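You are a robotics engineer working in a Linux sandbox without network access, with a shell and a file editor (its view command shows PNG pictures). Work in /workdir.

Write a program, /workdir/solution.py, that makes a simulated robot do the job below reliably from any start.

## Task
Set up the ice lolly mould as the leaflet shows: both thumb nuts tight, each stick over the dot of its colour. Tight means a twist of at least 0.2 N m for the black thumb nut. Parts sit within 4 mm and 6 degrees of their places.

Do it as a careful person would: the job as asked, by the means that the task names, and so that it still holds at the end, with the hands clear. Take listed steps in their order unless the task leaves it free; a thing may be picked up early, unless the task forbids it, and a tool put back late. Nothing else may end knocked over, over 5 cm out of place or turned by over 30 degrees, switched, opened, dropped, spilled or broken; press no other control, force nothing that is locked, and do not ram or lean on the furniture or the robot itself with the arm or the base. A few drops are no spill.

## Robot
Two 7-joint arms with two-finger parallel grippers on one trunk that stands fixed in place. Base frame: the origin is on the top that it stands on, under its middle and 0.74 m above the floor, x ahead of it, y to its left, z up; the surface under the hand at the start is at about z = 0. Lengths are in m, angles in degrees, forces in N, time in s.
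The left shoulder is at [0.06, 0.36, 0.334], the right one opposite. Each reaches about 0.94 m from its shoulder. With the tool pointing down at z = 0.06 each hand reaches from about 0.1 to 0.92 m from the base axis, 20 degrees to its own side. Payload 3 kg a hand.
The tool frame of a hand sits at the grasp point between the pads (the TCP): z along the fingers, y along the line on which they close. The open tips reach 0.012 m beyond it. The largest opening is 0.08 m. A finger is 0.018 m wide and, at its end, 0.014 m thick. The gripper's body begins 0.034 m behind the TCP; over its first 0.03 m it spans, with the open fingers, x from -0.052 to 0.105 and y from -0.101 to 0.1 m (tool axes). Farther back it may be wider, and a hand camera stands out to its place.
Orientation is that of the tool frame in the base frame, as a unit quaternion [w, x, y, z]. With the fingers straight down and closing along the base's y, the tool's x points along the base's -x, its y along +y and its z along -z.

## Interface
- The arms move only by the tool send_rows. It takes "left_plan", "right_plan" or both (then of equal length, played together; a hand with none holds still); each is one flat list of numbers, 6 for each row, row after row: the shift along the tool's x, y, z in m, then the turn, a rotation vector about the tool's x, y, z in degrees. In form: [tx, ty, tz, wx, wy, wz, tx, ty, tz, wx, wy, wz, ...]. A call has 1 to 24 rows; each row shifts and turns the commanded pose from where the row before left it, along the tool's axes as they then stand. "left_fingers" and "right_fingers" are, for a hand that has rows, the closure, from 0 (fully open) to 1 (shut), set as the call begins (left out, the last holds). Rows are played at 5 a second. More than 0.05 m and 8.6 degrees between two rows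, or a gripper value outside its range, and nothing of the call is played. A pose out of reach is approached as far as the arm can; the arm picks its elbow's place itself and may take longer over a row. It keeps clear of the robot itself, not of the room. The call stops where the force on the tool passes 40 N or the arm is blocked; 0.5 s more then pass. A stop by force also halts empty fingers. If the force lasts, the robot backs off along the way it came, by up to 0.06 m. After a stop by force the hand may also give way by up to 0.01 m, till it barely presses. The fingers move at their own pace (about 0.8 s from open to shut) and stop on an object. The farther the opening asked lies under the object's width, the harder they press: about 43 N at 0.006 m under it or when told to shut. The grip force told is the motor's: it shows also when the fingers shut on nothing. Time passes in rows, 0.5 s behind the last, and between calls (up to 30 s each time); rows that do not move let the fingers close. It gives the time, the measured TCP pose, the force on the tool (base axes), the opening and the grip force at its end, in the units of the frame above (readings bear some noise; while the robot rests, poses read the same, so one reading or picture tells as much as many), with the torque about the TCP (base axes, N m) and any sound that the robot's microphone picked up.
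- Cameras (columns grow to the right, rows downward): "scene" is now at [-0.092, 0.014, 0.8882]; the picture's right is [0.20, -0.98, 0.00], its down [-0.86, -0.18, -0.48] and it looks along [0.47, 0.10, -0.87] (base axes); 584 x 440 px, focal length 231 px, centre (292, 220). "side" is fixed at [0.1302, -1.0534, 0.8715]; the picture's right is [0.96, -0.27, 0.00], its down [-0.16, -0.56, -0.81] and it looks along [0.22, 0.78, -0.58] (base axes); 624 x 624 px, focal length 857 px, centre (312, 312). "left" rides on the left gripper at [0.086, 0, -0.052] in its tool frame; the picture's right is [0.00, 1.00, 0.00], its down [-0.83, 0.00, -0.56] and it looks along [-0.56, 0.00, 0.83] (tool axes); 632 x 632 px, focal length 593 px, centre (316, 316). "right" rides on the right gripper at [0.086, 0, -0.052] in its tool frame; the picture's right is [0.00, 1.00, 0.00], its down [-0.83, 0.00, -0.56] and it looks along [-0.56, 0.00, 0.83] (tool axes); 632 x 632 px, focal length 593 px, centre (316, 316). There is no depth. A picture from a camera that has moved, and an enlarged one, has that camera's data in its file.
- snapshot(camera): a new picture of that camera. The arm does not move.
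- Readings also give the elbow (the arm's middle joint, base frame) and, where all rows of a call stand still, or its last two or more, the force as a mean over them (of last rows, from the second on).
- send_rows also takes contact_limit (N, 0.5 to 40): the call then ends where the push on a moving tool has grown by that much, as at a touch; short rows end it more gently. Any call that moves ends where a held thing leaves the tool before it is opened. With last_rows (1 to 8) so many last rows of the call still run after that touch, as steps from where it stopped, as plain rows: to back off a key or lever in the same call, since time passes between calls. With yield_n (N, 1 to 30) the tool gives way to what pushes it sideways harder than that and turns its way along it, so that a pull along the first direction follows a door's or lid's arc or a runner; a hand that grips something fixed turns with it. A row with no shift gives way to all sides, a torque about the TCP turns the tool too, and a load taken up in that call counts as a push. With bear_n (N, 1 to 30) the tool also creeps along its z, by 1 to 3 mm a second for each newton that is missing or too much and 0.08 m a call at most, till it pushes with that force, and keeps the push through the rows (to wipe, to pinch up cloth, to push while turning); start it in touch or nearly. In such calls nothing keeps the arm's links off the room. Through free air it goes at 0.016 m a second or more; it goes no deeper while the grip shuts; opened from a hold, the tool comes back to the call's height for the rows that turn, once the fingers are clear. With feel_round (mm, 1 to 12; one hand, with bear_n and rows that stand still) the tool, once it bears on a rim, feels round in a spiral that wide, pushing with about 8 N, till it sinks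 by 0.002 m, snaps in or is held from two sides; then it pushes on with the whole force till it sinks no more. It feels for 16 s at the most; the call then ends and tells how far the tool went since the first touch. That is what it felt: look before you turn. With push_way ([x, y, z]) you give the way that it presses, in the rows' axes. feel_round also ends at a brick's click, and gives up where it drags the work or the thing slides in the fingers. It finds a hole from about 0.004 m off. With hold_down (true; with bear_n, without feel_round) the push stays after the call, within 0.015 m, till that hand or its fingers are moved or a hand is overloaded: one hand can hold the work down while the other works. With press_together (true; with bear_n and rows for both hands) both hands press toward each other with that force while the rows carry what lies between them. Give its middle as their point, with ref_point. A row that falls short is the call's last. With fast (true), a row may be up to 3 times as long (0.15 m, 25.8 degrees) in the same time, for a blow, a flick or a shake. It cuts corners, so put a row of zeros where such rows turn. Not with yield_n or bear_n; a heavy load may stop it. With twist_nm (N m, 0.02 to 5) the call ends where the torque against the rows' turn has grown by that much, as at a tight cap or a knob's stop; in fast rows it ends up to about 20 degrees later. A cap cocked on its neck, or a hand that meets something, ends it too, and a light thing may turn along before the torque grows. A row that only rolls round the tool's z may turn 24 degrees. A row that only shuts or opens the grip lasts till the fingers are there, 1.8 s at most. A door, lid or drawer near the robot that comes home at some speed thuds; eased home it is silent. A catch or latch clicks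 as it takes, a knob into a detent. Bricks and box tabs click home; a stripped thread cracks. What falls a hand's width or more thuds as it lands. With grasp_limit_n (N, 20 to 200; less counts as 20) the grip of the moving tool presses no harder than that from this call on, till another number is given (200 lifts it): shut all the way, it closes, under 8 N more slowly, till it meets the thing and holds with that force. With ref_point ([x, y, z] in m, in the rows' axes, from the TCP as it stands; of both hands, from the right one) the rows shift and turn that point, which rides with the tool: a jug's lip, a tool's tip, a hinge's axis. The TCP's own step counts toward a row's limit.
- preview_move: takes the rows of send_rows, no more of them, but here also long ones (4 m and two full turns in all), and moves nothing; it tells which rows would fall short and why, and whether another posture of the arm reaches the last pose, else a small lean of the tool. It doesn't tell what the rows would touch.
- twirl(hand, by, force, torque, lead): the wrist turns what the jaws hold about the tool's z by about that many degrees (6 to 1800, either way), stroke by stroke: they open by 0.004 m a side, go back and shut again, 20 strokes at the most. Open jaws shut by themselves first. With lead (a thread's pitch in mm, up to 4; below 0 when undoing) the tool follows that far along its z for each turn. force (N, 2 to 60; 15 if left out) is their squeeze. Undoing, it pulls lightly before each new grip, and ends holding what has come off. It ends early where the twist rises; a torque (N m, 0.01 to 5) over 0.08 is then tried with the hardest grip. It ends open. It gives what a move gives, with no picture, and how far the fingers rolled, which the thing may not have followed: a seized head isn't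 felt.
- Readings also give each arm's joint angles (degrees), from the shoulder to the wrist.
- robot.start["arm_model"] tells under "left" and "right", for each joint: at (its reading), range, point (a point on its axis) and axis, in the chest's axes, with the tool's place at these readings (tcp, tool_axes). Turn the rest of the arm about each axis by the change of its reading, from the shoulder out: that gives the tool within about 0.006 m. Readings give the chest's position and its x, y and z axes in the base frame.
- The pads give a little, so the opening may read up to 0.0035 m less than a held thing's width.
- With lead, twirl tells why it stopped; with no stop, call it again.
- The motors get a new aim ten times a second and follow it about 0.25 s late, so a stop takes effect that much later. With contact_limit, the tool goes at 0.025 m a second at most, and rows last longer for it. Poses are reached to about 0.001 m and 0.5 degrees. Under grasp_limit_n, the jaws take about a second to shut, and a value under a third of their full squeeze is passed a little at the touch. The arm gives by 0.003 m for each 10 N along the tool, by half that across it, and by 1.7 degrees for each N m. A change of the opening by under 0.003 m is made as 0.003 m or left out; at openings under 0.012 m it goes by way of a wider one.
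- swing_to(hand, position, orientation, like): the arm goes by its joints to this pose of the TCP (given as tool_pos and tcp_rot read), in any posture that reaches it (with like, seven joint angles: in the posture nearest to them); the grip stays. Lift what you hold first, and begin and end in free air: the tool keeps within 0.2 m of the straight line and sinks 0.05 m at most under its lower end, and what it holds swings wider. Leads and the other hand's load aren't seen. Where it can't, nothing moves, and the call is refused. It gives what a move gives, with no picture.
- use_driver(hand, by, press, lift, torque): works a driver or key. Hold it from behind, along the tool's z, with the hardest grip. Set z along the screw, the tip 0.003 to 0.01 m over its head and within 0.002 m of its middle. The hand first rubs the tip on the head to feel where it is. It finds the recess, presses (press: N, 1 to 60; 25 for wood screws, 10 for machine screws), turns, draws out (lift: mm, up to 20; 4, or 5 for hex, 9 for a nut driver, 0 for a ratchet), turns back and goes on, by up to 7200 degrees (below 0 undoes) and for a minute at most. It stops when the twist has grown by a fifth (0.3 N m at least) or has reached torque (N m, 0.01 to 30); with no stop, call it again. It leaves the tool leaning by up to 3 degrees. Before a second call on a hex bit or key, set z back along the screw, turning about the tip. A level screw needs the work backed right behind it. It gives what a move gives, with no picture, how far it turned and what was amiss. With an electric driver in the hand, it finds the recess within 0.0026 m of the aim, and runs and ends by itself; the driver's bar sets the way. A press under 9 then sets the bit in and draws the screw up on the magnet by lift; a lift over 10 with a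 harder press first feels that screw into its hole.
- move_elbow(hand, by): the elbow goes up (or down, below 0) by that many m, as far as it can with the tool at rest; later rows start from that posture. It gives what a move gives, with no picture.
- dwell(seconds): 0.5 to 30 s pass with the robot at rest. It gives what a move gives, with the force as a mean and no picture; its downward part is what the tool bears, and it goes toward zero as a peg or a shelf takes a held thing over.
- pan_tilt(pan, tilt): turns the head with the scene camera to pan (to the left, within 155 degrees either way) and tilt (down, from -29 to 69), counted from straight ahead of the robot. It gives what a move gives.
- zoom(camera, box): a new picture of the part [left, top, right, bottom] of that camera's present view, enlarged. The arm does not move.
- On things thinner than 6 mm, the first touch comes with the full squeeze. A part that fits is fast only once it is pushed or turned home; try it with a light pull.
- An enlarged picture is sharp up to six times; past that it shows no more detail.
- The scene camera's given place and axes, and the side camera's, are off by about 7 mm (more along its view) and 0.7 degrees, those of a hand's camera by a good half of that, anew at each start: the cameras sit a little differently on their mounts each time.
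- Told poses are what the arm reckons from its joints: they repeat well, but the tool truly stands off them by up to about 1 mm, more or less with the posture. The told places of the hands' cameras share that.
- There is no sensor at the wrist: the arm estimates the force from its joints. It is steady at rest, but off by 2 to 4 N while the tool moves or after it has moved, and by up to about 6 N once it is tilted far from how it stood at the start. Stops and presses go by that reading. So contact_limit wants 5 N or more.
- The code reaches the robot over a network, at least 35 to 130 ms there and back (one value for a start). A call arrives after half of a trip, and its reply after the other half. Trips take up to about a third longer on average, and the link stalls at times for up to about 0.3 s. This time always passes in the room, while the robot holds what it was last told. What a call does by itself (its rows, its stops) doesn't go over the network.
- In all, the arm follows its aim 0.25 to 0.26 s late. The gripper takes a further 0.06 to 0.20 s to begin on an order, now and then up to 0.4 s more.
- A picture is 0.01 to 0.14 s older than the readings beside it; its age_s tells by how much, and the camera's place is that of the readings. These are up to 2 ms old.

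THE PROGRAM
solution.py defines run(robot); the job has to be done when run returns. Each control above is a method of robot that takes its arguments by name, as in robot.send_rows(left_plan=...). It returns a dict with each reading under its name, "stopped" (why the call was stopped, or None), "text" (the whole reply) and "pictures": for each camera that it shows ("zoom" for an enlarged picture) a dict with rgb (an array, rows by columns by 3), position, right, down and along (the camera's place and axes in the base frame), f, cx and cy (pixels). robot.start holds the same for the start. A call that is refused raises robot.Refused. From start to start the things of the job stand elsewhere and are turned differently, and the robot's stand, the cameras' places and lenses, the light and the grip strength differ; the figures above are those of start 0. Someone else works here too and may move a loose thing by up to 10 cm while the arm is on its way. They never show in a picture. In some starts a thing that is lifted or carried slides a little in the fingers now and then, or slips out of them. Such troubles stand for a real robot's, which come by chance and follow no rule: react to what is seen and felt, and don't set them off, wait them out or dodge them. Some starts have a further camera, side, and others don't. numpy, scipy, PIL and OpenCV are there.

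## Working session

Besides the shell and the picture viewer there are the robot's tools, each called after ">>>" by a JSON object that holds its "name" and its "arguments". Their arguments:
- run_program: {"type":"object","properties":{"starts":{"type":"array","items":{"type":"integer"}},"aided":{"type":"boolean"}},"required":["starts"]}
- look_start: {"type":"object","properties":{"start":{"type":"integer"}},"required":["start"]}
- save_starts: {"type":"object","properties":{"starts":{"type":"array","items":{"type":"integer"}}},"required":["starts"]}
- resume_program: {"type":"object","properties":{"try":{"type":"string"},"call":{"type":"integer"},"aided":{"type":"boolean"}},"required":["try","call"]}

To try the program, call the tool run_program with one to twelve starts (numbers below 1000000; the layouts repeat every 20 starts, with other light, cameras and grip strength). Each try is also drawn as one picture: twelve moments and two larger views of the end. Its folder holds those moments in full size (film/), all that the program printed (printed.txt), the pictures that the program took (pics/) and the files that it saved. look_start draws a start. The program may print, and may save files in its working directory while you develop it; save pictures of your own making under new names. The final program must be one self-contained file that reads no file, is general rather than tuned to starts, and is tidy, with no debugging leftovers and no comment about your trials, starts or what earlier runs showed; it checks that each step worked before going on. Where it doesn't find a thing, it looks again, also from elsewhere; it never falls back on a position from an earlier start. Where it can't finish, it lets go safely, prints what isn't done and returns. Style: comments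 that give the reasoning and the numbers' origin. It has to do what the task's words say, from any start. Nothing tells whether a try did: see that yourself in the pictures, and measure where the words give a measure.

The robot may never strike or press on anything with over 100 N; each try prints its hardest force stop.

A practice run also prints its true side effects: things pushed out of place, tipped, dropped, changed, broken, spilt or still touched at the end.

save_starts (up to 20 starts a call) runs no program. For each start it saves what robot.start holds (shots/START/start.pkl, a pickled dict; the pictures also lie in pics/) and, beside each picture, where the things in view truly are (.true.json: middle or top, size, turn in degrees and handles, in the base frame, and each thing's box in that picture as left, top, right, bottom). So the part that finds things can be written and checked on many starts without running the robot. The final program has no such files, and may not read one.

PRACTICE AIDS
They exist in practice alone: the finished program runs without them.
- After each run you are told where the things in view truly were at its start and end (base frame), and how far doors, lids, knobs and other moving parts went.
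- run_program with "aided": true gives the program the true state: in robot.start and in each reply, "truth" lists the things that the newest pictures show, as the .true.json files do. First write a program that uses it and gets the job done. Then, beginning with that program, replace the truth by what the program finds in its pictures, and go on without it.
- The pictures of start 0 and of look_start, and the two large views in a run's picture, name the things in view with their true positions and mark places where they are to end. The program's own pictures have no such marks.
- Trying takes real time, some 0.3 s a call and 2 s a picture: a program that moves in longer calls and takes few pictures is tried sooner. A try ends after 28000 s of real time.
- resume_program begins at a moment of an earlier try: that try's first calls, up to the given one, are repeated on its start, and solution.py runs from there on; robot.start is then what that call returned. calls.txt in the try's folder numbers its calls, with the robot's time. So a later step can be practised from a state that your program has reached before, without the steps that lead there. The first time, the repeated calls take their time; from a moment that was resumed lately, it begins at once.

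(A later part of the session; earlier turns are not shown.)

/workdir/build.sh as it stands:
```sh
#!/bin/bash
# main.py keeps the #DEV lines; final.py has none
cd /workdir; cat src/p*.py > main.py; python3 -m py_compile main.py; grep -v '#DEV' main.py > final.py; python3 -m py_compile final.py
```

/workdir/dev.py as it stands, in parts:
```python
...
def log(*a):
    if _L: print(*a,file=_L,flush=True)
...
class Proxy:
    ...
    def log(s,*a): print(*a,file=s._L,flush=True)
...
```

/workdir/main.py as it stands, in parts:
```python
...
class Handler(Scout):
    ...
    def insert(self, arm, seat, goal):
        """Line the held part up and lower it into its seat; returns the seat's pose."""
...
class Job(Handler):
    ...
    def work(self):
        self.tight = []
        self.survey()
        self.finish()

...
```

```bash
cd /workdir && cat src/p5*.py
```

```text
# ---------------------------------------------------------------- finding things

# How far a fit may move a thing from its guess: x, y, z, then the turns about them.
ON_ITS_FOOT = (0.01, 0.01, 0.001, 0.1, 0.1, 8)
UNCALIBRATED = (0.015, 0.015, 0.01, 0.5, 0.5, 8)
SURE = 0.7      # the share of its edges that must be seen to believe in a thing


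def best_fit(shape, views, rest, slack, blockers=()):
    """The one pose of a big thing that any of the views shows best, or None."""
    found = []
    for view in views:
        for guess in scan(view, shape, rest, range(0, 180, 2), 1, blockers):
            where, score = fit(shape, guess, [view], slack, 5, blockers)
            shown = view.shows(view.project(apply(where, shape.skin))).mean()
            if score > SURE and shown > 0.6:
                found.append((score * shown, where))
    return max(found, key=lambda entry: entry[0])[1] if found else None


def find_leaflet(scene, views):
    """The leaflet: roughly as the one big patch of print, then by its white border."""
    def on_sheet(up, across):
        return np.stack([0.193 * up, across, 0.265 * up.clip(0)], 1)

    # Print has edges both ways, a table's edge only one.
    busy = np.minimum(*(cv2.blur(np.tanh(np.abs(slope) / 4), (5, 5))
                        for slope in np.gradient(scene.key("dark"))))
    up, across = grid(np.linspace(-0.15, 1.15, 14), np.linspace(-0.25, 0.25, 26)).T
    weight = np.where((np.abs(up - 0.5) < 0.5) & (np.abs(across) < 0.205), 1, -1)
    places = grid(np.arange(0.35, 0.7, 0.01), np.arange(-0.6, 0.6, 0.01), [0])
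    merit = pick(busy, scene.project(places[:, None] + on_sheet(up, across)))[..., 0] @ weight

    # Pairs of points 0.008 m to either side of the lower half of its border.
    border, ways = along(np.array([(0, 0.21), (0, -0.21), (0.33, -0.21), (0.33, 0.21)]), 0.015)
    pairs = [(border + step * ways[:, ::-1] * (-1, 1))[border[:, 0] < 0.16] for step in (0.008, -0.008)]
    pairs = np.array([on_sheet(side[:, 0] / 0.33, side[:, 1]) for side in pairs])
    shifts = np.arange(-0.07, 0.071, 0.007)
    poses = [pose(*places[merit.argmax()] + (x, y, 0), yaw)
             for x, y, yaw in grid(shifts, shifts, range(-12, 13, 3))]
    points = np.array([apply(where, pairs) for where in poses])
    merit = np.zeros(len(poses))
    for view in views:
        uv = view.project(points)
        seen = (view.shows(uv) & ~view.covered(points, view.fingers, 3)).all(1)
        paper, table = (pick(view.key("blue"), uv[:, k])[..., 0] for k in (0, 1))
        merit += (np.tanh((paper - table) / STEP["blue"]) * seen).sum(1)
    return poses[merit.argmax()]


def brightness(view, where, points):
    """Grey values at points of a thing, in rising order (one NaN if none is seen)."""
    grey = np.sort(view.colours(apply(where, points)).mean(1))
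    return grey if len(grey) else np.array([np.nan])


def looks_right(shape, where, view):
    """Whether the colours at a fitted pose are those of the part, not just the edges."""
    if shape is CUP:        # the inside mirrors itself and is black, but for some streaks
        inside = brightness(view, where, grid(np.linspace(-0.008, 0.008, 5),
                                              np.linspace(-0.018, 0.018, 9), [0]))
        around = brightness(view, where, along(ring(0.02, 0.031, 0.015, 0), 0.005)[0])
        return len(inside) > 25 and np.percentile(inside, 30) < 0.4 * np.percentile(around, 70)
    if shape is NUT:
        face = brightness(view, where, ring(0.009, 0.009, 0.009, 0))
        around = brightness(view, where, ring(0.024, 0.024, 0.024, -0.008))
        return len(face) > 12 and np.percentile(face, 85) < 0.65 * np.median(around)
    if shape is BAR:        # a much purer blue than the cup holder's
        rgb = view.colours(apply(where, grid(np.linspace(-0.13, 0.13, 27), (-0.01, 0.01), [0])))
        return len(rgb) > 8 and np.median((rgb[:, 2] - rgb[:, 0]) / (rgb[:, 2] + 1)) > 0.4
    return view.share(apply(where, grid([0], [0], np.linspace(-0.04, -0.005, 8))), shape.key) > 0.6


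class Scout(Bench):
    """Finds the things on the bench."""

    def blockers(self, but=()):
        """The solids that may hide something or be taken for it."""
        but = [*but, *(arm.held for arm in self.arms)]
        return [solid for thing in self.things if thing not in but
                and thing.shape not in (TRAY, HOLDER) for solid in thing.solids()]

    def overhead(self, arm, x, height):
        """Three pictures straight down on the arm's half of the bench, from outside in."""
        # At 0.62 m a picture spans 0.66 m, so every spot is in two of them.
        return [arm.look() for y in (0.62, 0.37, 0.12)
                if self.go(arm, facing((x, y * arm.out, 0), 0, LEAN, height))]

    def view_of(self, arm, point, yaw, distance, pitches=(0, 15, -15)):
        """A picture of a point from about this side, or None if the arm can't get there."""
        clutter, options = self.clutter(), []
        for off, pitch in itertools.product((0, -25, 25), pitches):
            cost, joints = self.reach(arm, [facing(point, yaw + off, pitch, distance)], OPEN, clutter)
            options.append((cost + abs(off) / 50 + abs(pitch - pitches[0]) / 15, joints))
        for cost, joints in sorted(options, key=lambda entry: entry[0])[:2]:
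            if np.isfinite(cost):
                try:
                    self.travel(arm, joints)
                    return arm.look()
                except Trouble:
                    continue
        return None

    def calibrate(self, arm, overhead):
        """Find how this hand's camera sits, from pictures of the frame all around.

        An error of the mount turns with the hand while the frame stays put, which
        tells the two apart.  Returns the pictures.
        """
        frame = self.frame
        middle = apply(frame.pose, (0, 0, DECK_Z))
        sides = sorted((heading(frame.pose) + k * 90 + 45 * arm.out + 180) % 360 - 180 - 45 * arm.out
                       for k in range(4))
        views = [self.view_of(arm, middle, yaw, 0.29) for yaw in sides]    # all of it in view
        views = [view for view in views if view]
        for _ in range(2):
            start = arm.mount

            def place(x):
                arm.mount = start @ nudge(x[3:])
                return frame.pose @ pose(x[0], x[1], 0, x[2])

            # The mounts are off by some 4 mm and 0.4 degrees, more along the view.
            frame.pose, score = settle(FRAME, views + overhead, place,
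                                       (0.01, 0.01, 2, 0.004, 0.004, 0.008, 0.5, 0.5, 0.5), 25)
        if score < 0.5 or len(views) < 2:
            arm.mount = MOUNT
            raise Trouble(f"the {arm.side} camera could not be calibrated on the frame")
        return views

    def read_dots(self, views):
        """The dots' colours in the order of PLACES; they are on one long side only."""
        votes = {side: np.zeros((len(PLACES), len(COLOURS))) for side in (-1, 1)}
        for view, side in itertools.product(views, votes):
            if side * apply(inv(self.frame.pose), view.camera[:3, 3])[1] < 0.08:
                continue
            patch = grid((-0.003, 0, 0.003), [side * DOT_Y], DOT_Z + np.array([-0.002, 0, 0.002]))
            shares = np.array([[view.share(apply(self.frame.pose, patch + (x, 0, 0)), colour)
                                for colour in COLOURS] for x in PLACES])
            votes[side] += np.where(shares > 0.5, shares, 0)
        # The bare side mirrors the table and may pass for yellow, but not for all three.
        votes = max(votes.values(), key=lambda v: v.sum(0).min())
        self.dots = [COLOURS[k] for k in votes.argmax(1)]
        if not votes.max(1).all() or any(self.dots.count(c) != COUNTS[STICKS[c]] for c in COLOURS):
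            raise Trouble("the dots on the frame could not be read")

    def table_ends(self, views):
        """How far the table goes to the right and left, by its colour."""
        ends = []
        for arm in self.arms[::-1]:
            own = [view for view in views if view.arm is arm]
            xs = np.arange(0.08, 0.68, 0.01)
            rgb = np.vstack([view.colours(grid(xs, np.arange(-0.4, 0.4, 0.01), [0])) for view in own])
            warmth = (rgb[:, 0] - rgb[:, 2]) / (rgb.sum(1) + 1)
            table = np.median(rgb[warmth > np.median(warmth)], 0)   # all else is grey or blue
            for y in np.arange(0.4, BENCH[1][1], 0.01) * arm.out:   # the arms' feet are on it
                rgb = np.vstack([view.colours(grid(xs, [y], [0])) for view in own])
                alike = (norm(unit(rgb) - unit(table), axis=1) < 0.04) & (rgb.sum(1) > 0.5 * table.sum())
                if alike.sum() <= 0.1 * len(rgb):
                    break
            ends.append(y)
        return ends

    def floor(self, point):
        """The height of the table, or of the board on it, under a point."""
        for board in self.all(TRAY, HOLDER):
            if (np.abs(apply(inv(board.pose), point)[:2]) < board.shape.corners.max(0)[:2]).all():
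                return BOARD_Z
        return 0.0

    def spot(self, shape, views, around=None):
        """The poses of all loose parts of one shape that the views show, surest first."""
        blockers = self.blockers(but=self.loose())
        found = []
        for view in views:
            for guess, slack in self.guesses(shape, view, blockers, around):
                where, score = fit(shape, guess, [view], slack, 8, floor=self.floor(guess[:3, 3]) - 0.002)
                if (score > SURE and looks_right(shape, where, view)
                        and self.ends[0] < where[1, 3] < self.ends[1]):
                    found.append((score, where))
        poses = []
        for _, where in sorted(found, key=lambda entry: -entry[0]):
            if all(apart(where, known)[0] > 0.022 for known in poses):
                poses.append(where)
        return poses

    def guesses(self, shape, view, blockers, around):
        """Rough poses of a part in a picture, each with the slack of its fit."""
        if shape in STICKS.values():
            for tray in self.all(TRAY):     # a stick leans in its slot by 3 degrees
                for x, y in TRAY_SLOTS:
                    yield tray.pose @ pose(x, y, 0.086), (0.005, 0.005, 0.0005, 3, 3, 3)
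            return
        # On a board, a cup stands 16 mm deep in a pocket and the bar lies on 10 mm rests.
        extra = {CUP: -0.016, BAR: 0.01, NUT: 0}[shape]
        yaws = {CUP: range(0, 180, 10), BAR: range(0, 180, 2), NUT: [0]}[shape]
        usual = BOARD_Z + extra + shape.depth
        for guess in scan(view, shape, pose(z=usual), yaws, 1 if shape is BAR else 7, blockers, around):
            if not self.floor(guess[:3, 3]):
                eye = view.camera[:3, 3]
                guess[:3, 3] = eye + (guess[:3, 3] - eye) * (shape.depth - eye[2]) / (usual - eye[2])
            yield guess, ON_ITS_FOOT

    def loose(self, *shapes):
        return [thing for thing in self.all(*shapes or COUNTS) if thing.seat is None]

    def take_stock(self, views):
        """Replace what is known of the loose parts by what these pictures show."""
        found = []
        for shape, count in COUNTS.items():
            seated = [thing for thing in self.all(shape) if thing.seat is not None]
            found += [Thing(shape, where) for where in self.spot(shape, views)[:count - len(seated)]]
        self.things = [thing for thing in self.things if thing not in self.loose()] + found
        log('STOCK', *[t.shape.name + fmt(t.pose) for t in self.things if t.seat is None])  #DEV

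    def find_boards(self, views):
        """Locate the cup holder and the tray, which have the same outline."""
        self.things = [thing for thing in self.things if thing.shape not in (TRAY, HOLDER)]
        blockers = self.blockers(but=self.loose())
        where = best_fit(HOLDER, views, pose(z=BOARD_Z), ON_ITS_FOOT, blockers)
        if where is not None:
            self.things.append(Thing(HOLDER, where))
            blockers.append(apply(where, prism(0.14, 0.155, 0, -BOARD_Z, 0)))
        where = best_fit(TRAY, views, pose(z=BOARD_Z), ON_ITS_FOOT, blockers)
        if where is not None:
            # Its slots are all toward one end: the end where the colours are.
            collars = np.array([(x, y, 0.046) for x, y in TRAY_SLOTS])
            self.things.append(Thing(TRAY, max(where, where @ pose(yaw=180), key=lambda T: sum(
                view.share(apply(T, collars), colour) for view in views for colour in COLOURS))))

    def move_frame(self, where):
        """Note a new pose of the frame; what is seated in it goes along."""
        shift = where @ inv(self.frame.pose)
        for thing in self.things:
            if thing is self.frame or thing.seat is not None:
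                thing.pose = shift @ thing.pose

    def review(self):
        """Look the bench over again, since something is not as it was."""
        views = [view for arm in self.arms for view in self.overhead(arm, 0.35, 0.62)]
        old, found = self.frame.pose, []
        seated = self.blockers(but=[thing for thing in self.things if thing.seat is None])
        for guess in [old] + [g for view in views for g in scan(view, FRAME, pose(), range(0, 180, 2), 1)]:
            guess = min(guess, guess @ pose(yaw=180), key=lambda T: apart(T, old)[1])
            found.append(fit(FRAME, guess, views, ON_ITS_FOOT, 8,
                             [apply(guess @ inv(old), solid) for solid in seated]))
        where, score = max(found, key=lambda entry: entry[1])
        log('review frame', fmt(old), fmt(where), score)  #DEV
        if score > 0.5:
            self.move_frame(level(where, 0))
        self.find_boards(views)
        self.take_stock(views)

    def survey(self):
        """Look the bench over, calibrate both hand cameras and read the dots."""
        for arm in self.arms:
            self.draw_back(arm)
        for arm in self.arms:
            self.travel(arm, arm.rest)
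        scene = View(self.robot.snapshot(camera="scene")["pictures"]["scene"])
        views = [view for arm in self.arms for view in self.overhead(arm, 0.35, 0.62)]
        self.things = [Thing(LEAFLET, find_leaflet(scene, views))]
        where = best_fit(FRAME, views, pose(), UNCALIBRATED, self.blockers())
        if where is None:
            raise Trouble("the mould's frame was not found")
        self.frame = Thing(FRAME, level(where, 0))
        self.things.append(self.frame)
        self.read_dots([view for arm in self.arms[::-1]
                        for view in self.calibrate(arm, [v for v in views if v.arm is arm])])
        self.ends = self.table_ends(views)
        self.find_boards(views)
        self.take_stock(views)
```

```bash
cd /workdir && cat src/p6*.py src/p7*.py
```

```text
# ---------------------------------------------------------------- handling parts

CARRY_Z = 0.15      # a carried part's foot clears the tallest thing, a seated stick
SPREAD = 0.016      # the fingers' opening beyond a part's width as they come down on it
RELEASE = 0.009     # and as they let go, which fits between two seated sticks
HOVER = 0.003       # a part's foot over the mouth of its seat while it is lined up


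class Grip:
    """A way to hold a part.  The hand may lean, but only about the line of its pads."""

    def __init__(self, point, yaw, pitch, width, cost=0.0):
        self.tool = pose(*point, yaw) @ DOWN @ pose(pitch=pitch)        # in the part's frame
        self.width, self.cost = width, cost + abs(pitch) / 15


# Close to its own foot an arm reaches the table only with the hand leaning.
LEANS = (0, 15, -15, 30, -30, 45, -45)
GRIPS = {
    # By the band over the flange.  Only the narrow ends are free between seated cups.
    CUP: [Grip((0, 0, 0.001 + 0.003 * bool(pitch)), yaw, pitch, width, cost) for pitch in LEANS
          for yaw, width, cost in ((0, 0.045, 0), (180, 0.045, 0), (90, 0.023, 0.5), (270, 0.023, 0.5))],
    # The tips end level with the underside, which comes to lie on the cups' rims.
    # At the bar's middle the palm would meet the sticks in the tray.
    BAR: [Grip((x, 0, 0.0045 + 0.003 * bool(pitch)), yaw, pitch, 0.03, abs(x) / 0.06)
          for x in (0, 0.03, -0.03, 0.06, -0.06) for yaw in (0, 180) for pitch in LEANS[:5]],
    NUT: [Grip((0, 0, -0.001 + 0.003 * bool(pitch)), yaw, pitch, 0.026)
          for yaw in range(0, 360, 30) for pitch in LEANS],
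    **dict.fromkeys(STICKS.values(), [Grip((0, 0, -0.008), yaw, pitch, 0.006)
                                      for yaw in (90, 270) for pitch in LEANS])}


class Way:
    """How an arm gets down to a part's pose with a grip, and up again the same way."""

    def __init__(self, cost, arm, grip, where, top, joints):
        self.cost, self.arm, self.grip, self.where = cost, arm, grip, where
        self.top, self.joints = top, joints     # the tool and the posture at its upper end


class Seat:
    """A part's place in a base: it goes in by deep, and may be off by play as it enters."""

    def __init__(self, base, index, local, deep, play):
        self.base, self.index, self.local, self.deep, self.play = base, index, local, deep, play

    def goals(self, shape):
        """All parts fit either way round, and a nut any way."""
        return [self.base.pose @ self.local @ pose(yaw=yaw)
                for yaw in range(0, 360, 30 if shape is NUT else 180)]


def cheapest(ways):
    return sorted(filter(None, ways), key=lambda way: way.cost)


class Handler(Scout):
    """Takes parts up and sets them down."""

    def way(self, arm, grip, thing, where, spread, clutter, deep=0.03):
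        """The way to a pose whose lowest stretch, deep, is plumb; None if there is none."""
        tool = where @ grip.tool
        if tool[2, 2] > -0.3:
            return None
        rise = max(CARRY_Z - apply(where, thing.shape.corners)[:, 2].min(), deep + 0.03)
        low = raised(tool, deep)
        # Backing off along the fingers keeps the part in the camera's view.
        tops = [low @ pose(z=(rise - deep) / tool[2, 2]), raised(tool, rise)]
        for extra, top in enumerate(tops[:1] if near(*tops, 0.01, 1) else tops):
            between = [(1 - t) * top + t * low for t in np.linspace(0, 1, 4)]
            if min(load_room(thing.shape, T @ inv(grip.tool), clutter) for T in between) < 0.004:
                continue
            cost, joints = self.reach(arm, [*between, raised(tool, 0.015), tool],
                                      grip.width + spread, clutter)
            if joints is not None:
                return Way(cost + grip.cost + extra, arm, grip, where, top, joints)
        return None

    def pickups(self, thing):
        clutter = self.clutter(but=[thing])
        return cheapest(self.way(arm, grip, thing, thing.pose, SPREAD, clutter)
                        for arm in self.arms for grip in GRIPS[thing.shape])

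    def see(self, thing, views):
        """Correct a loose part's pose from close pictures; the newest must show it there."""
        shape = thing.shape
        slack = (0.004, 0.004, 0.001, 2, 3, 4) if shape in STICKS.values() else ON_ITS_FOOT
        floor = self.floor(thing.pose[:3, 3]) - 0.002
        where, score = fit(shape, thing.pose, views[-1:], slack, 25, floor=floor)
        log('see', shape.name, fmt(thing.pose), fmt(where), round(score, 2), looks_right(shape, where, views[-1]))  #DEV
        if score < 0.5 or not looks_right(shape, where, views[-1]):
            raise Trouble(f"the {shape.name} is not where it was")
        # Two heights of view give its height too, unless it was moved between them.
        if len(views) > 1 and apart(where, thing.pose)[0] < 0.003:
            where = fit(shape, thing.pose, views, slack, 15, floor=floor)[0]
            log('   both', fmt(where))  #DEV
        thing.pose = where

    def pick_up(self, thing, way):
        arm, grip, name = way.arm, way.grip, thing.shape.name
        arm.fingers(grip.width + SPREAD)
        self.travel(arm, way.joints)
        views = [arm.look()]
        if views[0].shows(views[0].project(apply(thing.pose, grip.tool[:3, 3]))):
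            self.see(thing, views)
        # A last look from just above it, since it may be moved at any time.
        arm.line(raised(thing.pose @ grip.tool, 0.035), 0.12)
        self.see(thing, views + [arm.look()])
        if apart(thing.pose, way.where)[0] > 0.012:
            raise Trouble(f"the {name} has been moved")
        if not arm.line(thing.pose @ grip.tool, 0.025, touch=8):
            arm.barred.append(thing.pose @ grip.tool)
            raise Trouble(f"the fingers met something on the way to the {name}")
        arm.fingers(0)
        if not -0.0035 < arm.gap - grip.width < 0.002:      # the pads give by up to 3.5 mm
            arm.fingers(grip.width + SPREAD)
            raise Trouble(f"the fingers did not close squarely on the {name}")
        # The pads have drawn it to their middle and squared it.
        held = inv(arm.tool) @ thing.pose @ grip.tool
        arm.grasp = grip.tool @ inv(pose(held[0, 3], 0, held[2, 3], pitch=rotvec(held)[1]))
        arm.held, arm.width = thing, grip.width
        arm.line(raised(arm.aim, 0.03), 0.05)
        arm.line(way.top)

    def see_held(self, view):
        """Measure how the part sits in the fingers, which fix all but a slide between them."""
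        arm = view.arm
        shape, grasp = arm.held.shape, arm.grasp
        where, score = settle(shape, [view], lambda six: view.tool @ nudge(six) @ inv(grasp),
                              (0.002, 0.0007, 0.001, 1, 3, 1), 25)
        log('held', shape.name, (1000 * (inv(view.tool) @ where @ grasp)[:3, 3]).round(1), rotvec(inv(view.tool) @ where @ grasp).round(1), round(score, 2))  #DEV
        # A cup or a nut shows too little of itself to better the grip as it was taken.
        slid = not near(where @ grasp, view.tool, 0.003, 4)
        if score > 0.5 and (slid or shape not in (CUP, NUT)):
            arm.held.pose, arm.grasp = where, inv(where) @ view.tool
            view.load = arm.held.solids()

    def see_base(self, base, views):
        """The pose of the thing that takes a part, as the arm that took the views finds it."""
        blockers = self.blockers(but=[self.frame, base, *self.all(CUP, LEAFLET)])
        blockers += [apply(cup.pose, solid) for cup in self.all(CUP) for solid in CUP.solids[:2]
                     if base is self.frame and cup.seat is not None]
        where, score = fit(base.shape, base.pose, views, (0.003, 0.003, 0.0007, 0.15, 0.15, 1), 20, blockers)
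        log('base', base.shape.name, fmt(base.pose), fmt(where), round(score, 2))  #DEV
        if score < 0.4:
            raise Trouble(f"the {base.shape.name} is not where it was")
        return where

    def line_up(self, arm, seat, goal):
        """Bring the held part to stand just over its seat, by eye; returns the seat's pose."""
        base, thing = seat.base, arm.held
        local = inv(base.pose) @ goal
        if thing.shape is BAR:      # from straight above, the bar hides the frame
            for aside in (arm.aim @ pose(y=0.06), arm.aim @ pose(y=-0.06)):
                if self.hand_room(aside, arm.gap, self.clutter()) > 0.015 and arm.can_go(aside):
                    arm.line(aside)
                    break
        corners = thing.shape.corners
        foot = corners[corners[:, 2] < 0.001 - thing.shape.depth]
        views = []
        for attempt in range(7):
            views = views[:1] + [arm.look()]
            self.see_held(views[-1])
            goal = self.see_base(base, views) @ local
            wanted = raised(goal, seat.deep + HOVER)
            miss = apply(wanted, foot) - apply(thing.pose, foot)
            log('miss', (np.abs(miss).max(0) * 1000).round(2))  #DEV
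            # The arm settles within about 0.5 mm by chance, so ask for less with each try.
            if (norm(miss[:, :2], axis=1).max() < seat.play * (0.5 + 0.1 * attempt)
                    and np.abs(miss[:, 2]).max() < HOVER / 2):
                break
            # After a short step, friction holds the joints about as far off their aim as before.
            lag = inv(views[-1].tool) @ arm.aim if np.abs(miss).max() < 0.005 else np.eye(4)
            arm.line(wanted @ arm.grasp @ nudge(0.7 * np.r_[lag[:3, 3], rotvec(lag)]), 0.08)
        return goal

    def height(self, arm, goal):
        """How far the held part still is over a pose."""
        return (arm.tool - goal @ arm.grasp)[2, 3]

    def lower(self, arm, goal, height, speed):
        """Go plumb down to this height over the goal, or to a touch before that."""
        return arm.line(raised(arm.aim, height - self.height(arm, goal)), speed, touch=6)

    def feel_in(self, arm):
        """Bear on the rim of a hole and feel round for it."""
        reply = arm.call("send_rows", bear_n=8, feel_round=4, push_way=(-arm.tool[2, :3]).tolist(),
                         **{f"{arm.side}_plan": [0.0] * 12})
        arm.aim = arm.tool
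        return reply

    def insert(self, arm, seat, goal):
        """Line the held part up and lower it into its seat; returns the seat's pose."""
        for attempt in range(3):
            found = self.line_up(arm, seat, goal)
            # Slowly at the mouth: a stop comes 0.25 s late, which is 2 mm or 7 N at this pace.
            entered = self.lower(arm, found, max(0, seat.deep - 0.008), 0.008)
            log('entry', entered, round(1000 * (seat.deep - self.height(arm, found)), 1))  #DEV
            if not entered and arm.held.shape is NUT:
                self.feel_in(arm)
                entered = self.height(arm, found) < seat.deep - 0.0015
                log('felt', entered, round(1000 * (seat.deep - self.height(arm, found)), 1))  #DEV
            if entered:
                # The last millimetre it sinks by itself, and centres as it does.
                if seat.deep > 0.01:
                    self.lower(arm, found, 0.001, 0.025)
                log('lowered', fmt(inv(found) @ arm.tool @ inv(arm.grasp)))  #DEV
                return found
            arm.line(raised(arm.aim, 0.035), 0.05)
        raise Trouble(f"the {arm.held.shape.name} does not go in")

    def let_go(self, way):
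        """Open the fingers a little and go back up."""
        arm = way.arm
        arm.held.pose, arm.held = way.where, None
        arm.fingers(arm.width + RELEASE)
        arm.line(raised(arm.aim, 0.03), 0.05)
        arm.line(way.top)

    def spare_places(self, thing, clutter):
        """Upright poses on the bare table with room all round, the handiest first."""
        shape = thing.shape
        spots = grid(np.arange(0.15, 0.62, 0.03), np.arange(self.ends[0] + 0.12, self.ends[1] - 0.12, 0.03))
        # An arm works best about 0.45 m from its shoulder.
        awkward = sum((norm(spots - arm.shoulder[:2], axis=1) - 0.45) ** 2 for arm in self.arms)
        taken = np.zeros((0, 2))
        for spot in spots[np.argsort(awkward)]:
            if norm(taken - spot, axis=1).min(initial=1) > 0.07:
                for yaw in range(0, 360, 30):
                    where = pose(*spot, shape.depth, yaw)
                    if load_room(shape, where, clutter) > 0.015:
                        taken = np.vstack([taken, spot])
                        yield where

    def set_down(self, way):
        """Stand the held part on the table."""
        arm, thing = way.arm, way.arm.held
        self.travel(arm, way.joints)
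        self.see_held(arm.look())
        arm.line(raised(way.where, 0.015) @ arm.grasp)
        self.see_held(arm.look())
        arm.line(way.where @ arm.grasp, 0.01, touch=5)
        self.let_go(way)


# ---------------------------------------------------------------- the job

LEAD = 1.25             # mm a turn: the studs are M8
LEAD_IN = 0.004         # how far a nut drops over a stud before its thread bites
TORQUE = 0.32           # N m: the 0.2 asked for, and a margin for the arm's estimate
NUT_Z = BAR_Z + NUT.depth


class Job(Handler):
    def seats(self, shape):
        """The free seats for parts of one shape."""
        taken = [thing.seat for thing in self.all(shape)]
        if shape is CUP:        # its foot is 4 mm narrower than the pocket on each side
            seats = [Seat(self.frame, i, pose(x, 0, RIM_Z), DECK_Z + CUP.depth - RIM_Z, 0.002)
                     for i, x in enumerate(PLACES)]
        elif shape is BAR:      # the studs' chamfers catch it within 1.5 mm
            seats = [Seat(self.frame, 0, pose(z=BAR_Z), STUD_Z - RIM_Z, 0.001)]
        elif shape is NUT:
            seats = [Seat(self.frame, i, pose(x, 0, STUD_Z + NUT.depth - LEAD_IN), LEAD_IN, 0.001)
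                     for i, x in enumerate(STUDS)]
        else:                   # the slots are 1.6 mm bigger than the blade, both ways
            seats = [Seat(self.all(BAR)[0], i, pose(x, 0, HANDLE), shape.depth - HANDLE, 0.0007)
                     for i, x in enumerate(PLACES) if self.dots[i] == shape.key]
        return [seat for seat in seats if seat.index not in taken]

    def transfer(self, thing, pickups, seat):
        """The cheapest pair of ways that takes a part to a seat with one grip."""
        clutter = self.clutter(but=[thing])
        best = np.inf, None, None
        for up in pickups:
            if up.cost + up.grip.cost > best[0] - 1:
                break
            for down in cheapest(self.way(up.arm, up.grip, thing, goal, RELEASE, clutter, seat.deep + 0.01)
                                 for goal in seat.goals(thing.shape))[:1]:
                best = min(best, (up.cost + down.cost, up, down), key=lambda entry: entry[0])
        return best

    def detour(self, thing, pickups, seat):
        """Ways to a spare place from which some grip takes the part on to its seat."""
        clutter = self.clutter(but=[thing])
        finals = cheapest(self.way(arm, grip, thing, seat.goals(thing.shape)[0], RELEASE, clutter,
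                                   seat.deep + 0.01)
                          for arm in self.arms for grip in GRIPS[thing.shape])

        def best_at(where, ways, spread):
            pairs = [(way, self.way(way.arm, way.grip, thing, where, spread, clutter)) for way in ways[:3]]
            return min(((a.cost + b.cost, a, b) for a, b in pairs if b), key=lambda entry: entry[0],
                       default=(np.inf, None, None))

        best = np.inf, None, None
        for count, where in enumerate(self.spare_places(thing, clutter) if pickups and finals else []):
            cost, up, down = best_at(where, pickups, RELEASE)
            if cost < best[0]:
                cost += best_at(where, finals, SPREAD)[0]
                best = min(best, (cost, up, down), key=lambda entry: entry[0])
            if count > 36 and best[1]:
                break
        return best[1:]

    def advance(self, shape):
        """Seat one loose part of a shape, or else bring one to a better place."""
        save(self)  #DEV
        things, seats = self.loose(shape), self.seats(shape)
        if not things:
            raise Trouble(f"no loose {shape.name} was found")
        pickups = [self.pickups(thing) for thing in things]
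        plans = [[self.transfer(thing, ups, seat) for seat in seats] for thing, ups in zip(things, pickups)]
        # Pair all parts and seats, so that an easy move doesn't use up a part that a hard seat needs.
        costs = np.array([[min(plan[0], 30) for plan in row] for row in plans])
        for i, j in sorted(zip(*linear_sum_assignment(costs)), key=lambda pair: costs[pair]):
            _, up, down = plans[i][j]
            if up:
                log('PLAN', shape.name, up.arm.side, round(up.cost, 1), round(down.cost, 1), fmt(up.grip.tool), seats[j].index, fmt(things[i].pose))  #DEV
                self.pick_up(things[i], up)
                return self.put_in(seats[j], down)
            up, down = self.detour(things[i], pickups[i], seats[j])
            if up:
                log('DETOUR', shape.name, up.arm.side, round(up.cost, 1), round(down.cost, 1), fmt(up.grip.tool), fmt(things[i].pose), fmt(down.where))  #DEV
                self.pick_up(things[i], up)
                return self.set_down(down)
        raise Trouble(f"no hand gets at the {shape.name}")

    def put_in(self, seat, way):
        arm, thing = way.arm, way.arm.held
        self.travel(arm, way.joints)
        way.where = self.insert(arm, seat, way.where)
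        self.let_go(way)
        # The bar may hang on the studs for a while; the nuts then press it down.
        self.confirm(thing, way.where, [arm.look()], 0.014 if thing.shape is BAR else 0.004)
        thing.seat = seat.index

    def confirm(self, thing, where, views, tolerance):
        """Check by eye that no corner of a part is farther than this from its place."""
        shape = thing.shape
        slack = (0.001, 0.001, 0.005, 1, 2, 1) if shape is BAR else (0.002, 0.002, 0.002, 1, 1, 2)
        found, score = fit(shape, where, views, slack, 25, floor=BAR_Z if shape in STICKS.values() else 0)
        off = norm(apply(found, shape.solids[0]) - apply(where, shape.solids[0]), axis=1).max()
        log('confirm', shape.name, fmt(inv(where) @ found), round(1000 * off, 1), round(score, 2))  #DEV
        if score < 0.35 or off > tolerance:
            log('NOT CONFIRMED')  #DEV
            pass

    def tighten(self, nut):
        """Run a nut down its stud, with the hand plumb over it, until the twist has risen."""
        save(self)  #DEV
        clutter = self.clutter(but=[nut])
        ways = cheapest(self.way(arm, grip, nut, nut.pose, SPREAD, clutter)
                        for arm in self.arms for grip in GRIPS[NUT] if tilt(grip.tool) > 179)
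        for way in ways:        # a stroke rolls the hand by 90 degrees
            strokes = [nut.pose @ way.grip.tool @ pose(yaw=roll) for roll in range(-90, 91, 15)]
            way.cost += min(20, self.reach(way.arm, strokes, 0.04, clutter)[0])
        if not ways:
            raise Trouble("no hand gets over the thumb nut")
        way = cheapest(ways)[0]
        arm = way.arm
        log('TIGHTEN', arm.side, round(way.cost, 1), way.joints.round())  #DEV
        arm.fingers(way.grip.width + SPREAD)
        self.travel(arm, way.joints)
        self.move_frame(level(self.see_base(self.frame, [arm.look()]), 0))
        nut.pose[:2, 3] = apply(self.frame.pose, (STUDS[nut.seat], 0, 0))[:2]
        arm.line(raised(nut.pose @ way.grip.tool, 0.02))
        if not arm.line(raised(nut.pose @ way.grip.tool, 0.002), 0.02, touch=8):
            raise Trouble("the fingers met something on the way to the thumb nut")
        # From the lead-in to the bar it is 8 mm, or 6.4 turns.
        for degrees in (1800, 900):
            reply = arm.call("twirl", hand=arm.side, by=degrees, torque=TORQUE, lead=LEAD)
            if reply["stopped"]:
                break
        arm.aim = arm.tool
        arm.line(raised(arm.aim, 0.045), 0.05)
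        view = arm.look()
        self.move_frame(level(self.see_base(self.frame, [view]), 0))
        nut.pose[2, 3] = NUT_Z
        self.confirm(nut, nut.pose, [view], 0.003)
        if "rose to the torque" not in (reply["stopped"] or ""):
            raise Trouble("the thumb nut did not get tight")
        self.tight.append(nut)

    def undone(self):
        """What is left to do, in the leaflet's order, each with the step that does it."""
        left = []
        for shape, count in COUNTS.items():
            missing = count - len(self.all(shape)) + len(self.loose(shape))
            if shape is NUT:
                left += [("a thumb nut is not tight", self.tighten, nut) for nut in self.all(NUT)
                         if nut.seat is not None and nut not in self.tight]
            left += [(f"a {shape.name} is not in its place", self.advance, shape)] * missing
        return left

    def recover(self):
        """After a trouble: lift the hands, put down what they hold and look again."""
        for arm in self.arms:
            if arm.aim[2, 3] < 0.25:
                arm.line(raised(arm.aim, 0.07), 0.05)
            if arm.held:
                return
        self.review()

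    def work(self):
        self.tight = []
        self.survey()
        self.finish()

    def finish(self):
        troubles = 0
        while self.undone():
            _, step, what = self.undone()[0]
            try:
                self.robot.tag = getattr(what, 'name', 'twirl').split()[-1]  #DEV
                step(what)
            except Trouble as trouble:
                print("Trouble:", trouble)
                log('TROUBLE', trouble)  #DEV
                self.robot.tag = 'review'  #DEV
                troubles += 1
                if troubles > 3 or any(arm.held for arm in self.arms):
                    raise
                self.recover()
```

```bash
cd /workdir && cat t4.py t4k.py off.py lg solution.py && ls runs
```

```text
# offline: is there a direct plan for each step of each layout?
from off import *
import json
def world(s):
    class R: Refused=Exception; start=pickle.load(open(f'shots/{s}/start.pkl','rb'))
    b=Job(R); T=json.load(open(f'shots/{s}/pics/000_scene.true.json'))['things']
    g=lambda n:[t for t in T if t['name'].endswith(n)]
    P=lambda t,z:pose(*t['centre'][:2],z,t['yaw'])
    b.frame=Thing(FRAME,P(g('frame')[0],0)); bar=P(g('bar')[0],.038); tray=bar@pose(0,.09,-.018,-90)
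    cy=tray[1,3]+0.3
    b.things=[b.frame,Thing(BAR,bar),Thing(TRAY,tray),Thing(LEAFLET,pose(.533,cy,0)),Thing(HOLDER,pose(.345,cy+.33,.02))]
    b.things+=[Thing(CUP,P(t,t['foot_top_z'][1])) for t in g('cup') if t['tilt']<10]+[Thing(NUT,P(t,.035)) for t in g('nut')]
    b.things+=[Thing(STICKS[c],tray@pose(x,y,.086)) for (x,y),c in zip(TRAY_SLOTS,'yellow yellow pink pink green green'.split())]
    b.dots=[COLOURS[k] for k in (0,1,2,0,2,1)]; b.ends=(cy-.65,cy+.65); return b
if __name__=='__main__':
  for s in map(int,sys.argv[1:]):
    b=world(s); t=time.time(); out=[]
    for sh,n in COUNTS.items():
        for _ in range(n):
            p=b.plan(sh)
            if not p:
                out.append('['+sh.name+' NONE]')
                if b.loose(sh): th=b.loose(sh)[0]; i,seat,_=b.seats(sh)[0]; th.seat=i; th.pose=b.frame.pose@seat
                continue
            c,th,up,down,i,deep=p; th.seat=i; th.pose=raised(down.where,-0.008*(sh is NUT))
            out.append('%s%.0f/%.1f'%(up.arm.side[0],180-tilt(up.grip.tool),c))
        out.append('|')
    print(s,*out,'%.0fs'%(time.time()-t),flush=True)
# kinematics-only run of the whole job
from t4 import *
import main
def swing(a,q):
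    a.aim=a.forward(q)[0]; a.q=q; a.n+=1
def line(a,goal,speed=0,touch=None):
    for t in np.linspace(0,1,6)[1:]:
        Q=a.postures(a.aim@nudge(t*np.array(a.rows(a.aim,goal,1)))); Q=Q[((Q>a.low+2)&(Q<a.high-2)).all(1)]
        if not len(Q): raise Trouble('short')
        a.q=Q[np.abs(Q-a.q).max(1).argmin()]
    a.aim=goal; return True
Arm.swing=swing; Arm.line=line; Arm.fingers=lambda a,g,f=0:setattr(a,'g',g)
def pick_up(b,th,w):
    a=w.arm; a.g=w.grip.width+SPREAD; b.travel(a,w.joints); a.held,a.grasp,a.width,a.g=th,w.grip.tool,w.grip.width,w.grip.width
    out.append('%s%.0f/%.1f'%(a.side[0],180-tilt(w.grip.tool),w.cost))
def put_in(b,seat,w): th=w.arm.held; b.travel(w.arm,w.joints); th.pose=w.where; th.seat=seat.index; w.arm.held=None; out[-1]+='+%.1f'%w.cost
def set_down(b,w,*x): th=w.arm.held; b.travel(w.arm,w.joints); th.pose=w.where; w.arm.held=None; out[-1]+='>%.1f'%w.cost
Job.pick_up=pick_up; Job.put_in=put_in; Job.set_down=set_down; Job.confirm=lambda *a:None; Job.see_base=lambda b,base,v:base.pose
Arm.look=lambda a:None; Arm.call=lambda a,c,**k:{'stopped':'rose to the torque'}
main.log=lambda *a: out.append('T%s%.1f'%(a[1][0],a[2])) if a[0]=='TIGHTEN' else None
P=(Arm.tool,Arm.joints,Arm.gap)
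for s in map(int,sys.argv[1:]):
    Arm.tool,Arm.joints,Arm.gap=P
    b=world(s); b.tight=[]; t=time.time(); out=[]
    Arm.tool=property(lambda a:a.aim); Arm.joints=property(lambda a:a.q); Arm.gap=property(lambda a:a.g)
    for a in b.arms: a.n=0; a.g=.08; swing(a,a.rest)
    bad=0; last=None
    while b.undone() and bad<4:
        _,step,what=b.undone()[0]
        if isinstance(what,Shape) and what is not last: out.append('|'); last=what
        try: step(what)
        except Trouble as e:
            out.append(f'[{e}]'); bad+=1
            for a in b.arms: a.held=None
    print(s,*out,'%d swings %.0fs'%(sum(a.n for a in b.arms),time.time()-t),flush=True)
"""offline helpers"""
import pickle,glob,time,sys,re
from main import *
import main
np.set_printoptions(precision=3,suppress=True,linewidth=170)
def sub(f,a,b):
    s=open(f).read(); assert s.count(a)>=1,(f,a); open(f,'w').write(s.replace(a,b))
class FakeRobot:
    Refused=Exception
    def __init__(s,run): s.start=pickle.load(open(f'{run}/start.pkl','rb'))
def load(b,f):
    r=pickle.load(open(f,'rb')); h=r['hand']; b.arms[0].readings.update(r['read'])
    v=View(list(r['pictures'].values())[0],{'left':b.arms[0],'right':b.arms[1]}.get(h)); v.truth=r.get('truth'); v.file=f; v.raw=list(r['pictures'].values())[0]['rgb']; return v
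def views(b,run,tag): return [load(b,f) for f in sorted(glob.glob(f'{run}/snap*_{tag}.pkl'))]
def fmt(T): return '(%.1f %.1f %.1f y%.1f t%.1f)'%(*(T[:3,3]*1000),np.degrees(np.arctan2(T[1,0],T[0,0])),tilt(T))
def draw(v,items,scale=1,blockers=()):
    im=cv2.resize(v.raw,None,fx=scale,fy=scale,interpolation=cv2.INTER_CUBIC)
    for sh,T in items:
        p,w=v.edges(sh,T,blockers)
        for u in (v.project(apply(T,p))+0.5)*scale-0.5: cv2.circle(im,tuple(np.rint(u).astype(int).tolist()),0 if scale<2 else 1,(255,0,0),-1)
    return im[::-1,::-1].copy() if v.arm else im
def show(ims,cols=3,f='v/a.png'):
    h=max(i.shape[0] for i in ims); w=max(i.shape[1] for i in ims); M=np.zeros((h*((len(ims)+cols-1)//cols),w*cols,3),'u1')
    for k,i in enumerate(ims): M[k//cols*h:k//cols*h+i.shape[0],k%cols*w:k%cols*w+i.shape[1]]=i
    cv2.imwrite(f,M[...,::-1])
def terr(T,truth,name):
    d=[np.array(t['centre'][:2])-T[:2,3] for t in truth if t['name'].endswith(name)]
    return round(1000*min(map(norm,d)),1) if d else None
def resurvey(run):
    """repeat the survey's reckoning on the saved pictures of a run"""
    b=Job(FakeRobot(run)); A=views(b,run,'survey')+views(b,run,'scene')+views(b,run,'frame'); sc=[v for v in A if not v.arm][0]; A=[v for v in A if v.arm]
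    V=[v for v in A if v.tool[2,3]>.45]
    b.things=[Thing(LEAFLET,find_leaflet(sc,V))]
    b.frame=Thing(FRAME,level(best_fit(FRAME,V,pose(),UNCALIBRATED,b.blockers()),0)); b.things.append(b.frame); W=[]
    for a in b.arms[::-1]:
        L=[v for v in A if v.arm is a and v not in V]+[None]*4; b.view_of=lambda *x:L.pop(0)
        W+=b.calibrate(a,[v for v in V if v.arm is a])
    b.read_dots(W)
    b.ends=b.table_ends(V); b.find_boards(V); return b,V,sc
import dev
def at(run,n):
    """job state as last saved before call n, and the view of call n"""
    run=glob.glob(f'runs/{run:03d}_*')[0] if isinstance(run,int) else run
    b=Job(FakeRobot(run)); dev.restore(b,[f for f in sorted(glob.glob(run+'/state*')) if int(f[-8:-4])<=n][-1])
    return b,load(b,glob.glob(f'{run}/snap{n:04d}_*')[0])
#!/bin/bash
# lg RUN [from-pattern]
sed -n "/${2:-.}/,\$p" runs/$1*/log.txt | grep -v snapshot | sed 's/ q\[.*\] !!/ !!/; s/ q\[[-0-9, ]*\]$//; s/: the force on the tool changed by as much.*//; s/send_rows/rows/; s/grasp_limit_n/lim/' | cut -c1-${W:-330}
import sys,pickle,traceback,glob
sys.path.insert(0,'/workdir')
from main import *
import dev
def run(robot):
    robot=dev.Proxy(robot); b=Job(robot)
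    dev.restore(b,sorted(glob.glob('/workdir/runs/013_start7/state*'))[-1])
    def tr(): log('TRUTH',[(t['name'][-3:],t['centre'],t['yaw'],t['tilt'],t['foot_top_z']) for t in robot.truth if t['name'].endswith(('nut','bar','frame')) and t['centre'][2]>.04])
    robot.tag="nut"
    for _ in range(4):
        try: arm,th,i=b.fit_in(NUT); break
        except Trouble as e:
            log("TROUBLE",e); b.arms[0].held=None
    arm.look(); tr(); arm.held=None
    for k in range(7):
        r=arm.call('twirl',hand=arm.side,by=360,force=15,torque=0.3,lead=1.25); arm.look(); tr()
002_start17
003_start0
004_start7
005_start7
006_start7
007_start17
007_start18
007_start4
008_start7
009_start7
010_start7
011_start7
012_start7
013_start7
014_start7
015_start7
```

View /workdir/start0/pics/000_side.png

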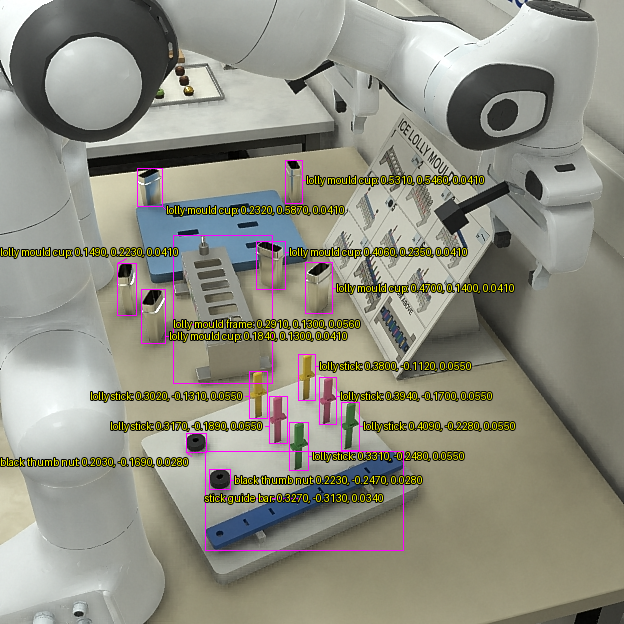

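```bash
cd /workdir && ./build.sh && cat > sol_dev.py <<'E'
import sys,traceback
sys.path.insert(0,'/workdir')
from main import *
import dev
def run(robot):
    robot=dev.Proxy(robot); b=Job(robot); robot.tag='survey'
    try: b.work()
    except Exception: log(traceback.format_exc()); print(traceback.format_exc()[-300:])
E
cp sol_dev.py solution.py
```

```text
(no output)
```

>>> {"name": "run_program", "arguments": {"starts": [7,0], "aided": true}}

```text
start 7: the program ran to its end; ended at 1099 s after 559 calls; force stops 0; side effects: lm stick1 is still touched; picture: runs/016_start7/film.png
truly, at the start (base frame, m): lolly mould frame middle [0.297, 0.0, 0.056], turned -93.0 degrees; lolly mould cup middle [0.15, 0.147, 0.041], turned -176.0 degrees; lolly stick middle [0.37, -0.268, 0.055], turned -89.0 degrees; lolly mould cup middle [0.16, 0.046, 0.041], turned -25.0 degrees; lolly stick middle [0.449, -0.207, 0.055], turned -89.0 degrees; lolly mould cup middle [0.472, 0.004, 0.041], turned -3.0 degrees; lolly stick middle [0.371, -0.328, 0.055], turned -89.0 degrees; lolly mould cup middle [0.468, 0.522, 0.041], turned 36.0 degrees; lolly stick middle [0.45, -0.267, 0.055], turned -89.0 degrees; lolly mould cup middle [0.509, 0.289, 0.041], turned -169.0 degrees; lolly stick middle [0.451, -0.327, 0.055], turned -89.0 degrees; lolly mould cup middle [0.441, -0.072, 0.041], turned 7.0 degrees; lolly stick middle [0.369, -0.208, 0.055], turned -89.0 degrees; stick guide bar middle [0.352, -0.391, 0.034], turned 1.0 degrees; black thumb nut middle [0.265, -0.222, 0.028], turned -89.0 degrees; black thumb nut middle [0.266, -0.302, 0.028], turned -89.0 degrees
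truly, at the end (base frame, m): lolly mould frame middle [0.294, 0.001, 0.056], turned -94.0 degrees; lolly mould cup middle [0.3, 0.091, 0.05], turned -93.0 degrees; lolly stick middle [0.3, 0.091, 0.09], turned -94.0 degrees; lolly mould cup middle [0.298, 0.055, 0.05], turned -94.0 degrees; lolly stick middle [0.3, 0.055, 0.185], turned 87.0 degrees; lolly mould cup middle [0.291, -0.052, 0.05], turned 86.0 degrees; lolly stick middle [0.371, -0.328, 0.055], turned -89.0 degrees; lolly mould cup middle [0.295, 0.019, 0.05], turned 86.0 degrees; lolly stick middle [0.292, -0.016, 0.09], turned 86.0 degrees; lolly mould cup middle [0.289, -0.089, 0.05], turned -94.0 degrees; lolly stick middle [0.451, -0.327, 0.055], turned -89.0 degrees; lolly mould cup middle [0.293, -0.016, 0.05], turned -94.0 degrees; lolly stick middle [0.369, -0.208, 0.055], turned -89.0 degrees; stick guide bar middle [0.294, 0.002, 0.095], turned 86.0 degrees; black thumb nut middle [0.286, -0.125, 0.107], turned -132.0 degrees; black thumb nut middle [0.302, 0.127, 0.107], turned -166.0 degrees
Trouble: the cup slipped out of the fingers
Trouble: the thumb nut did not get tight
Trouble: the thumb nut did not get tight
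Trouble: the yellow stick does not go in
e "/workdir/main.py", line 1478, in put_in
    way.where = self.insert(arm, seat, way.where)
                ~~~~~~~~~~~^^^^^^^^^^^^^^^^^^^^^^
  File "/workdir/main.py", line 1357, in insert
    raise Trouble(f"the {arm.held.shape.name} does not go in")
main.Trouble: the yellow stick does not go in

start 0: the program ran to its end; ended at 458 s after 275 calls; force stops 0; side effects: none; picture: runs/016_start0/film.png
truly, at the start (base frame, m): lolly mould frame middle [0.291, 0.13, 0.056], turned -90.0 degrees; lolly mould cup middle [0.406, 0.235, 0.041], turned -138.0 degrees; lolly stick middle [0.317, -0.189, 0.055], turned -76.0 degrees; lolly mould cup middle [0.184, 0.13, 0.041], turned -27.0 degrees; lolly stick middle [0.38, -0.112, 0.055], turned -76.0 degrees; lolly mould cup middle [0.47, 0.14, 0.041], turned -50.0 degrees; lolly stick middle [0.331, -0.248, 0.055], turned -76.0 degrees; lolly mould cup middle [0.232, 0.587, 0.041], turned -52.0 degrees; lolly stick middle [0.394, -0.17, 0.055], turned -76.0 degrees; lolly mould cup middle [0.149, 0.223, 0.041], turned 168.0 degrees; lolly stick middle [0.409, -0.228, 0.055], turned -76.0 degrees; lolly mould cup middle [0.531, 0.546, 0.041], turned 179.0 degrees; lolly stick middle [0.302, -0.131, 0.055], turned -76.0 degrees; stick guide bar middle [0.327, -0.313, 0.034], turned 14.0 degrees; black thumb nut middle [0.203, -0.169, 0.028], turned -76.0 degrees; black thumb nut middle [0.223, -0.247, 0.028], turned -76.0 degrees
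truly, at the end (base frame, m): lolly mould frame middle [0.291, 0.13, 0.056], turned -90.0 degrees; lolly mould cup middle [0.291, 0.112, 0.05], turned 90.0 degrees; lolly stick middle [0.317, -0.189, 0.055], turned -76.0 degrees; lolly mould cup middle [0.291, 0.185, 0.05], turned -90.0 degrees; lolly stick middle [0.38, -0.112, 0.055], turned -76.0 degrees; lolly mould cup middle [0.291, 0.148, 0.05], turned -90.0 degrees; lolly stick middle [0.331, -0.248, 0.055], turned -76.0 degrees; lolly mould cup middle [0.314, 0.599, 0.012], turned 25.0 degrees; lolly stick middle [0.394, -0.17, 0.055], turned -76.0 degrees; lolly mould cup middle [0.291, 0.076, 0.05], turned 90.0 degrees; lolly stick middle [0.409, -0.228, 0.055], turned -76.0 degrees; lolly mould cup middle [0.29, 0.04, 0.05], turned 90.0 degrees; lolly stick middle [0.302, -0.131, 0.055], turned -76.0 degrees; stick guide bar middle [0.327, -0.313, 0.034], turned 14.0 degrees; black thumb nut middle [0.203, -0.169, 0.028], turned -76.0 degrees; black thumb nut middle [0.223, -0.247, 0.028], turned -76.0 degrees
Trouble: the cup slipped out of the fingers
Trouble: no loose cup was found
Trouble: no loose cup was found
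Trouble: no loose cup was found
  File "/workdir/main.py", line 1554, in work
    self.finish()
    ~~~~~~~~~~~^^
  File "/workdir/main.py", line 1562, in finish
    step(what)
    ~~~~^^^^^^
  File "/workdir/main.py", line 1457, in advance
    raise Trouble(f"no loose {shape.name} was found")
main.Trouble: no loose cup was found
```

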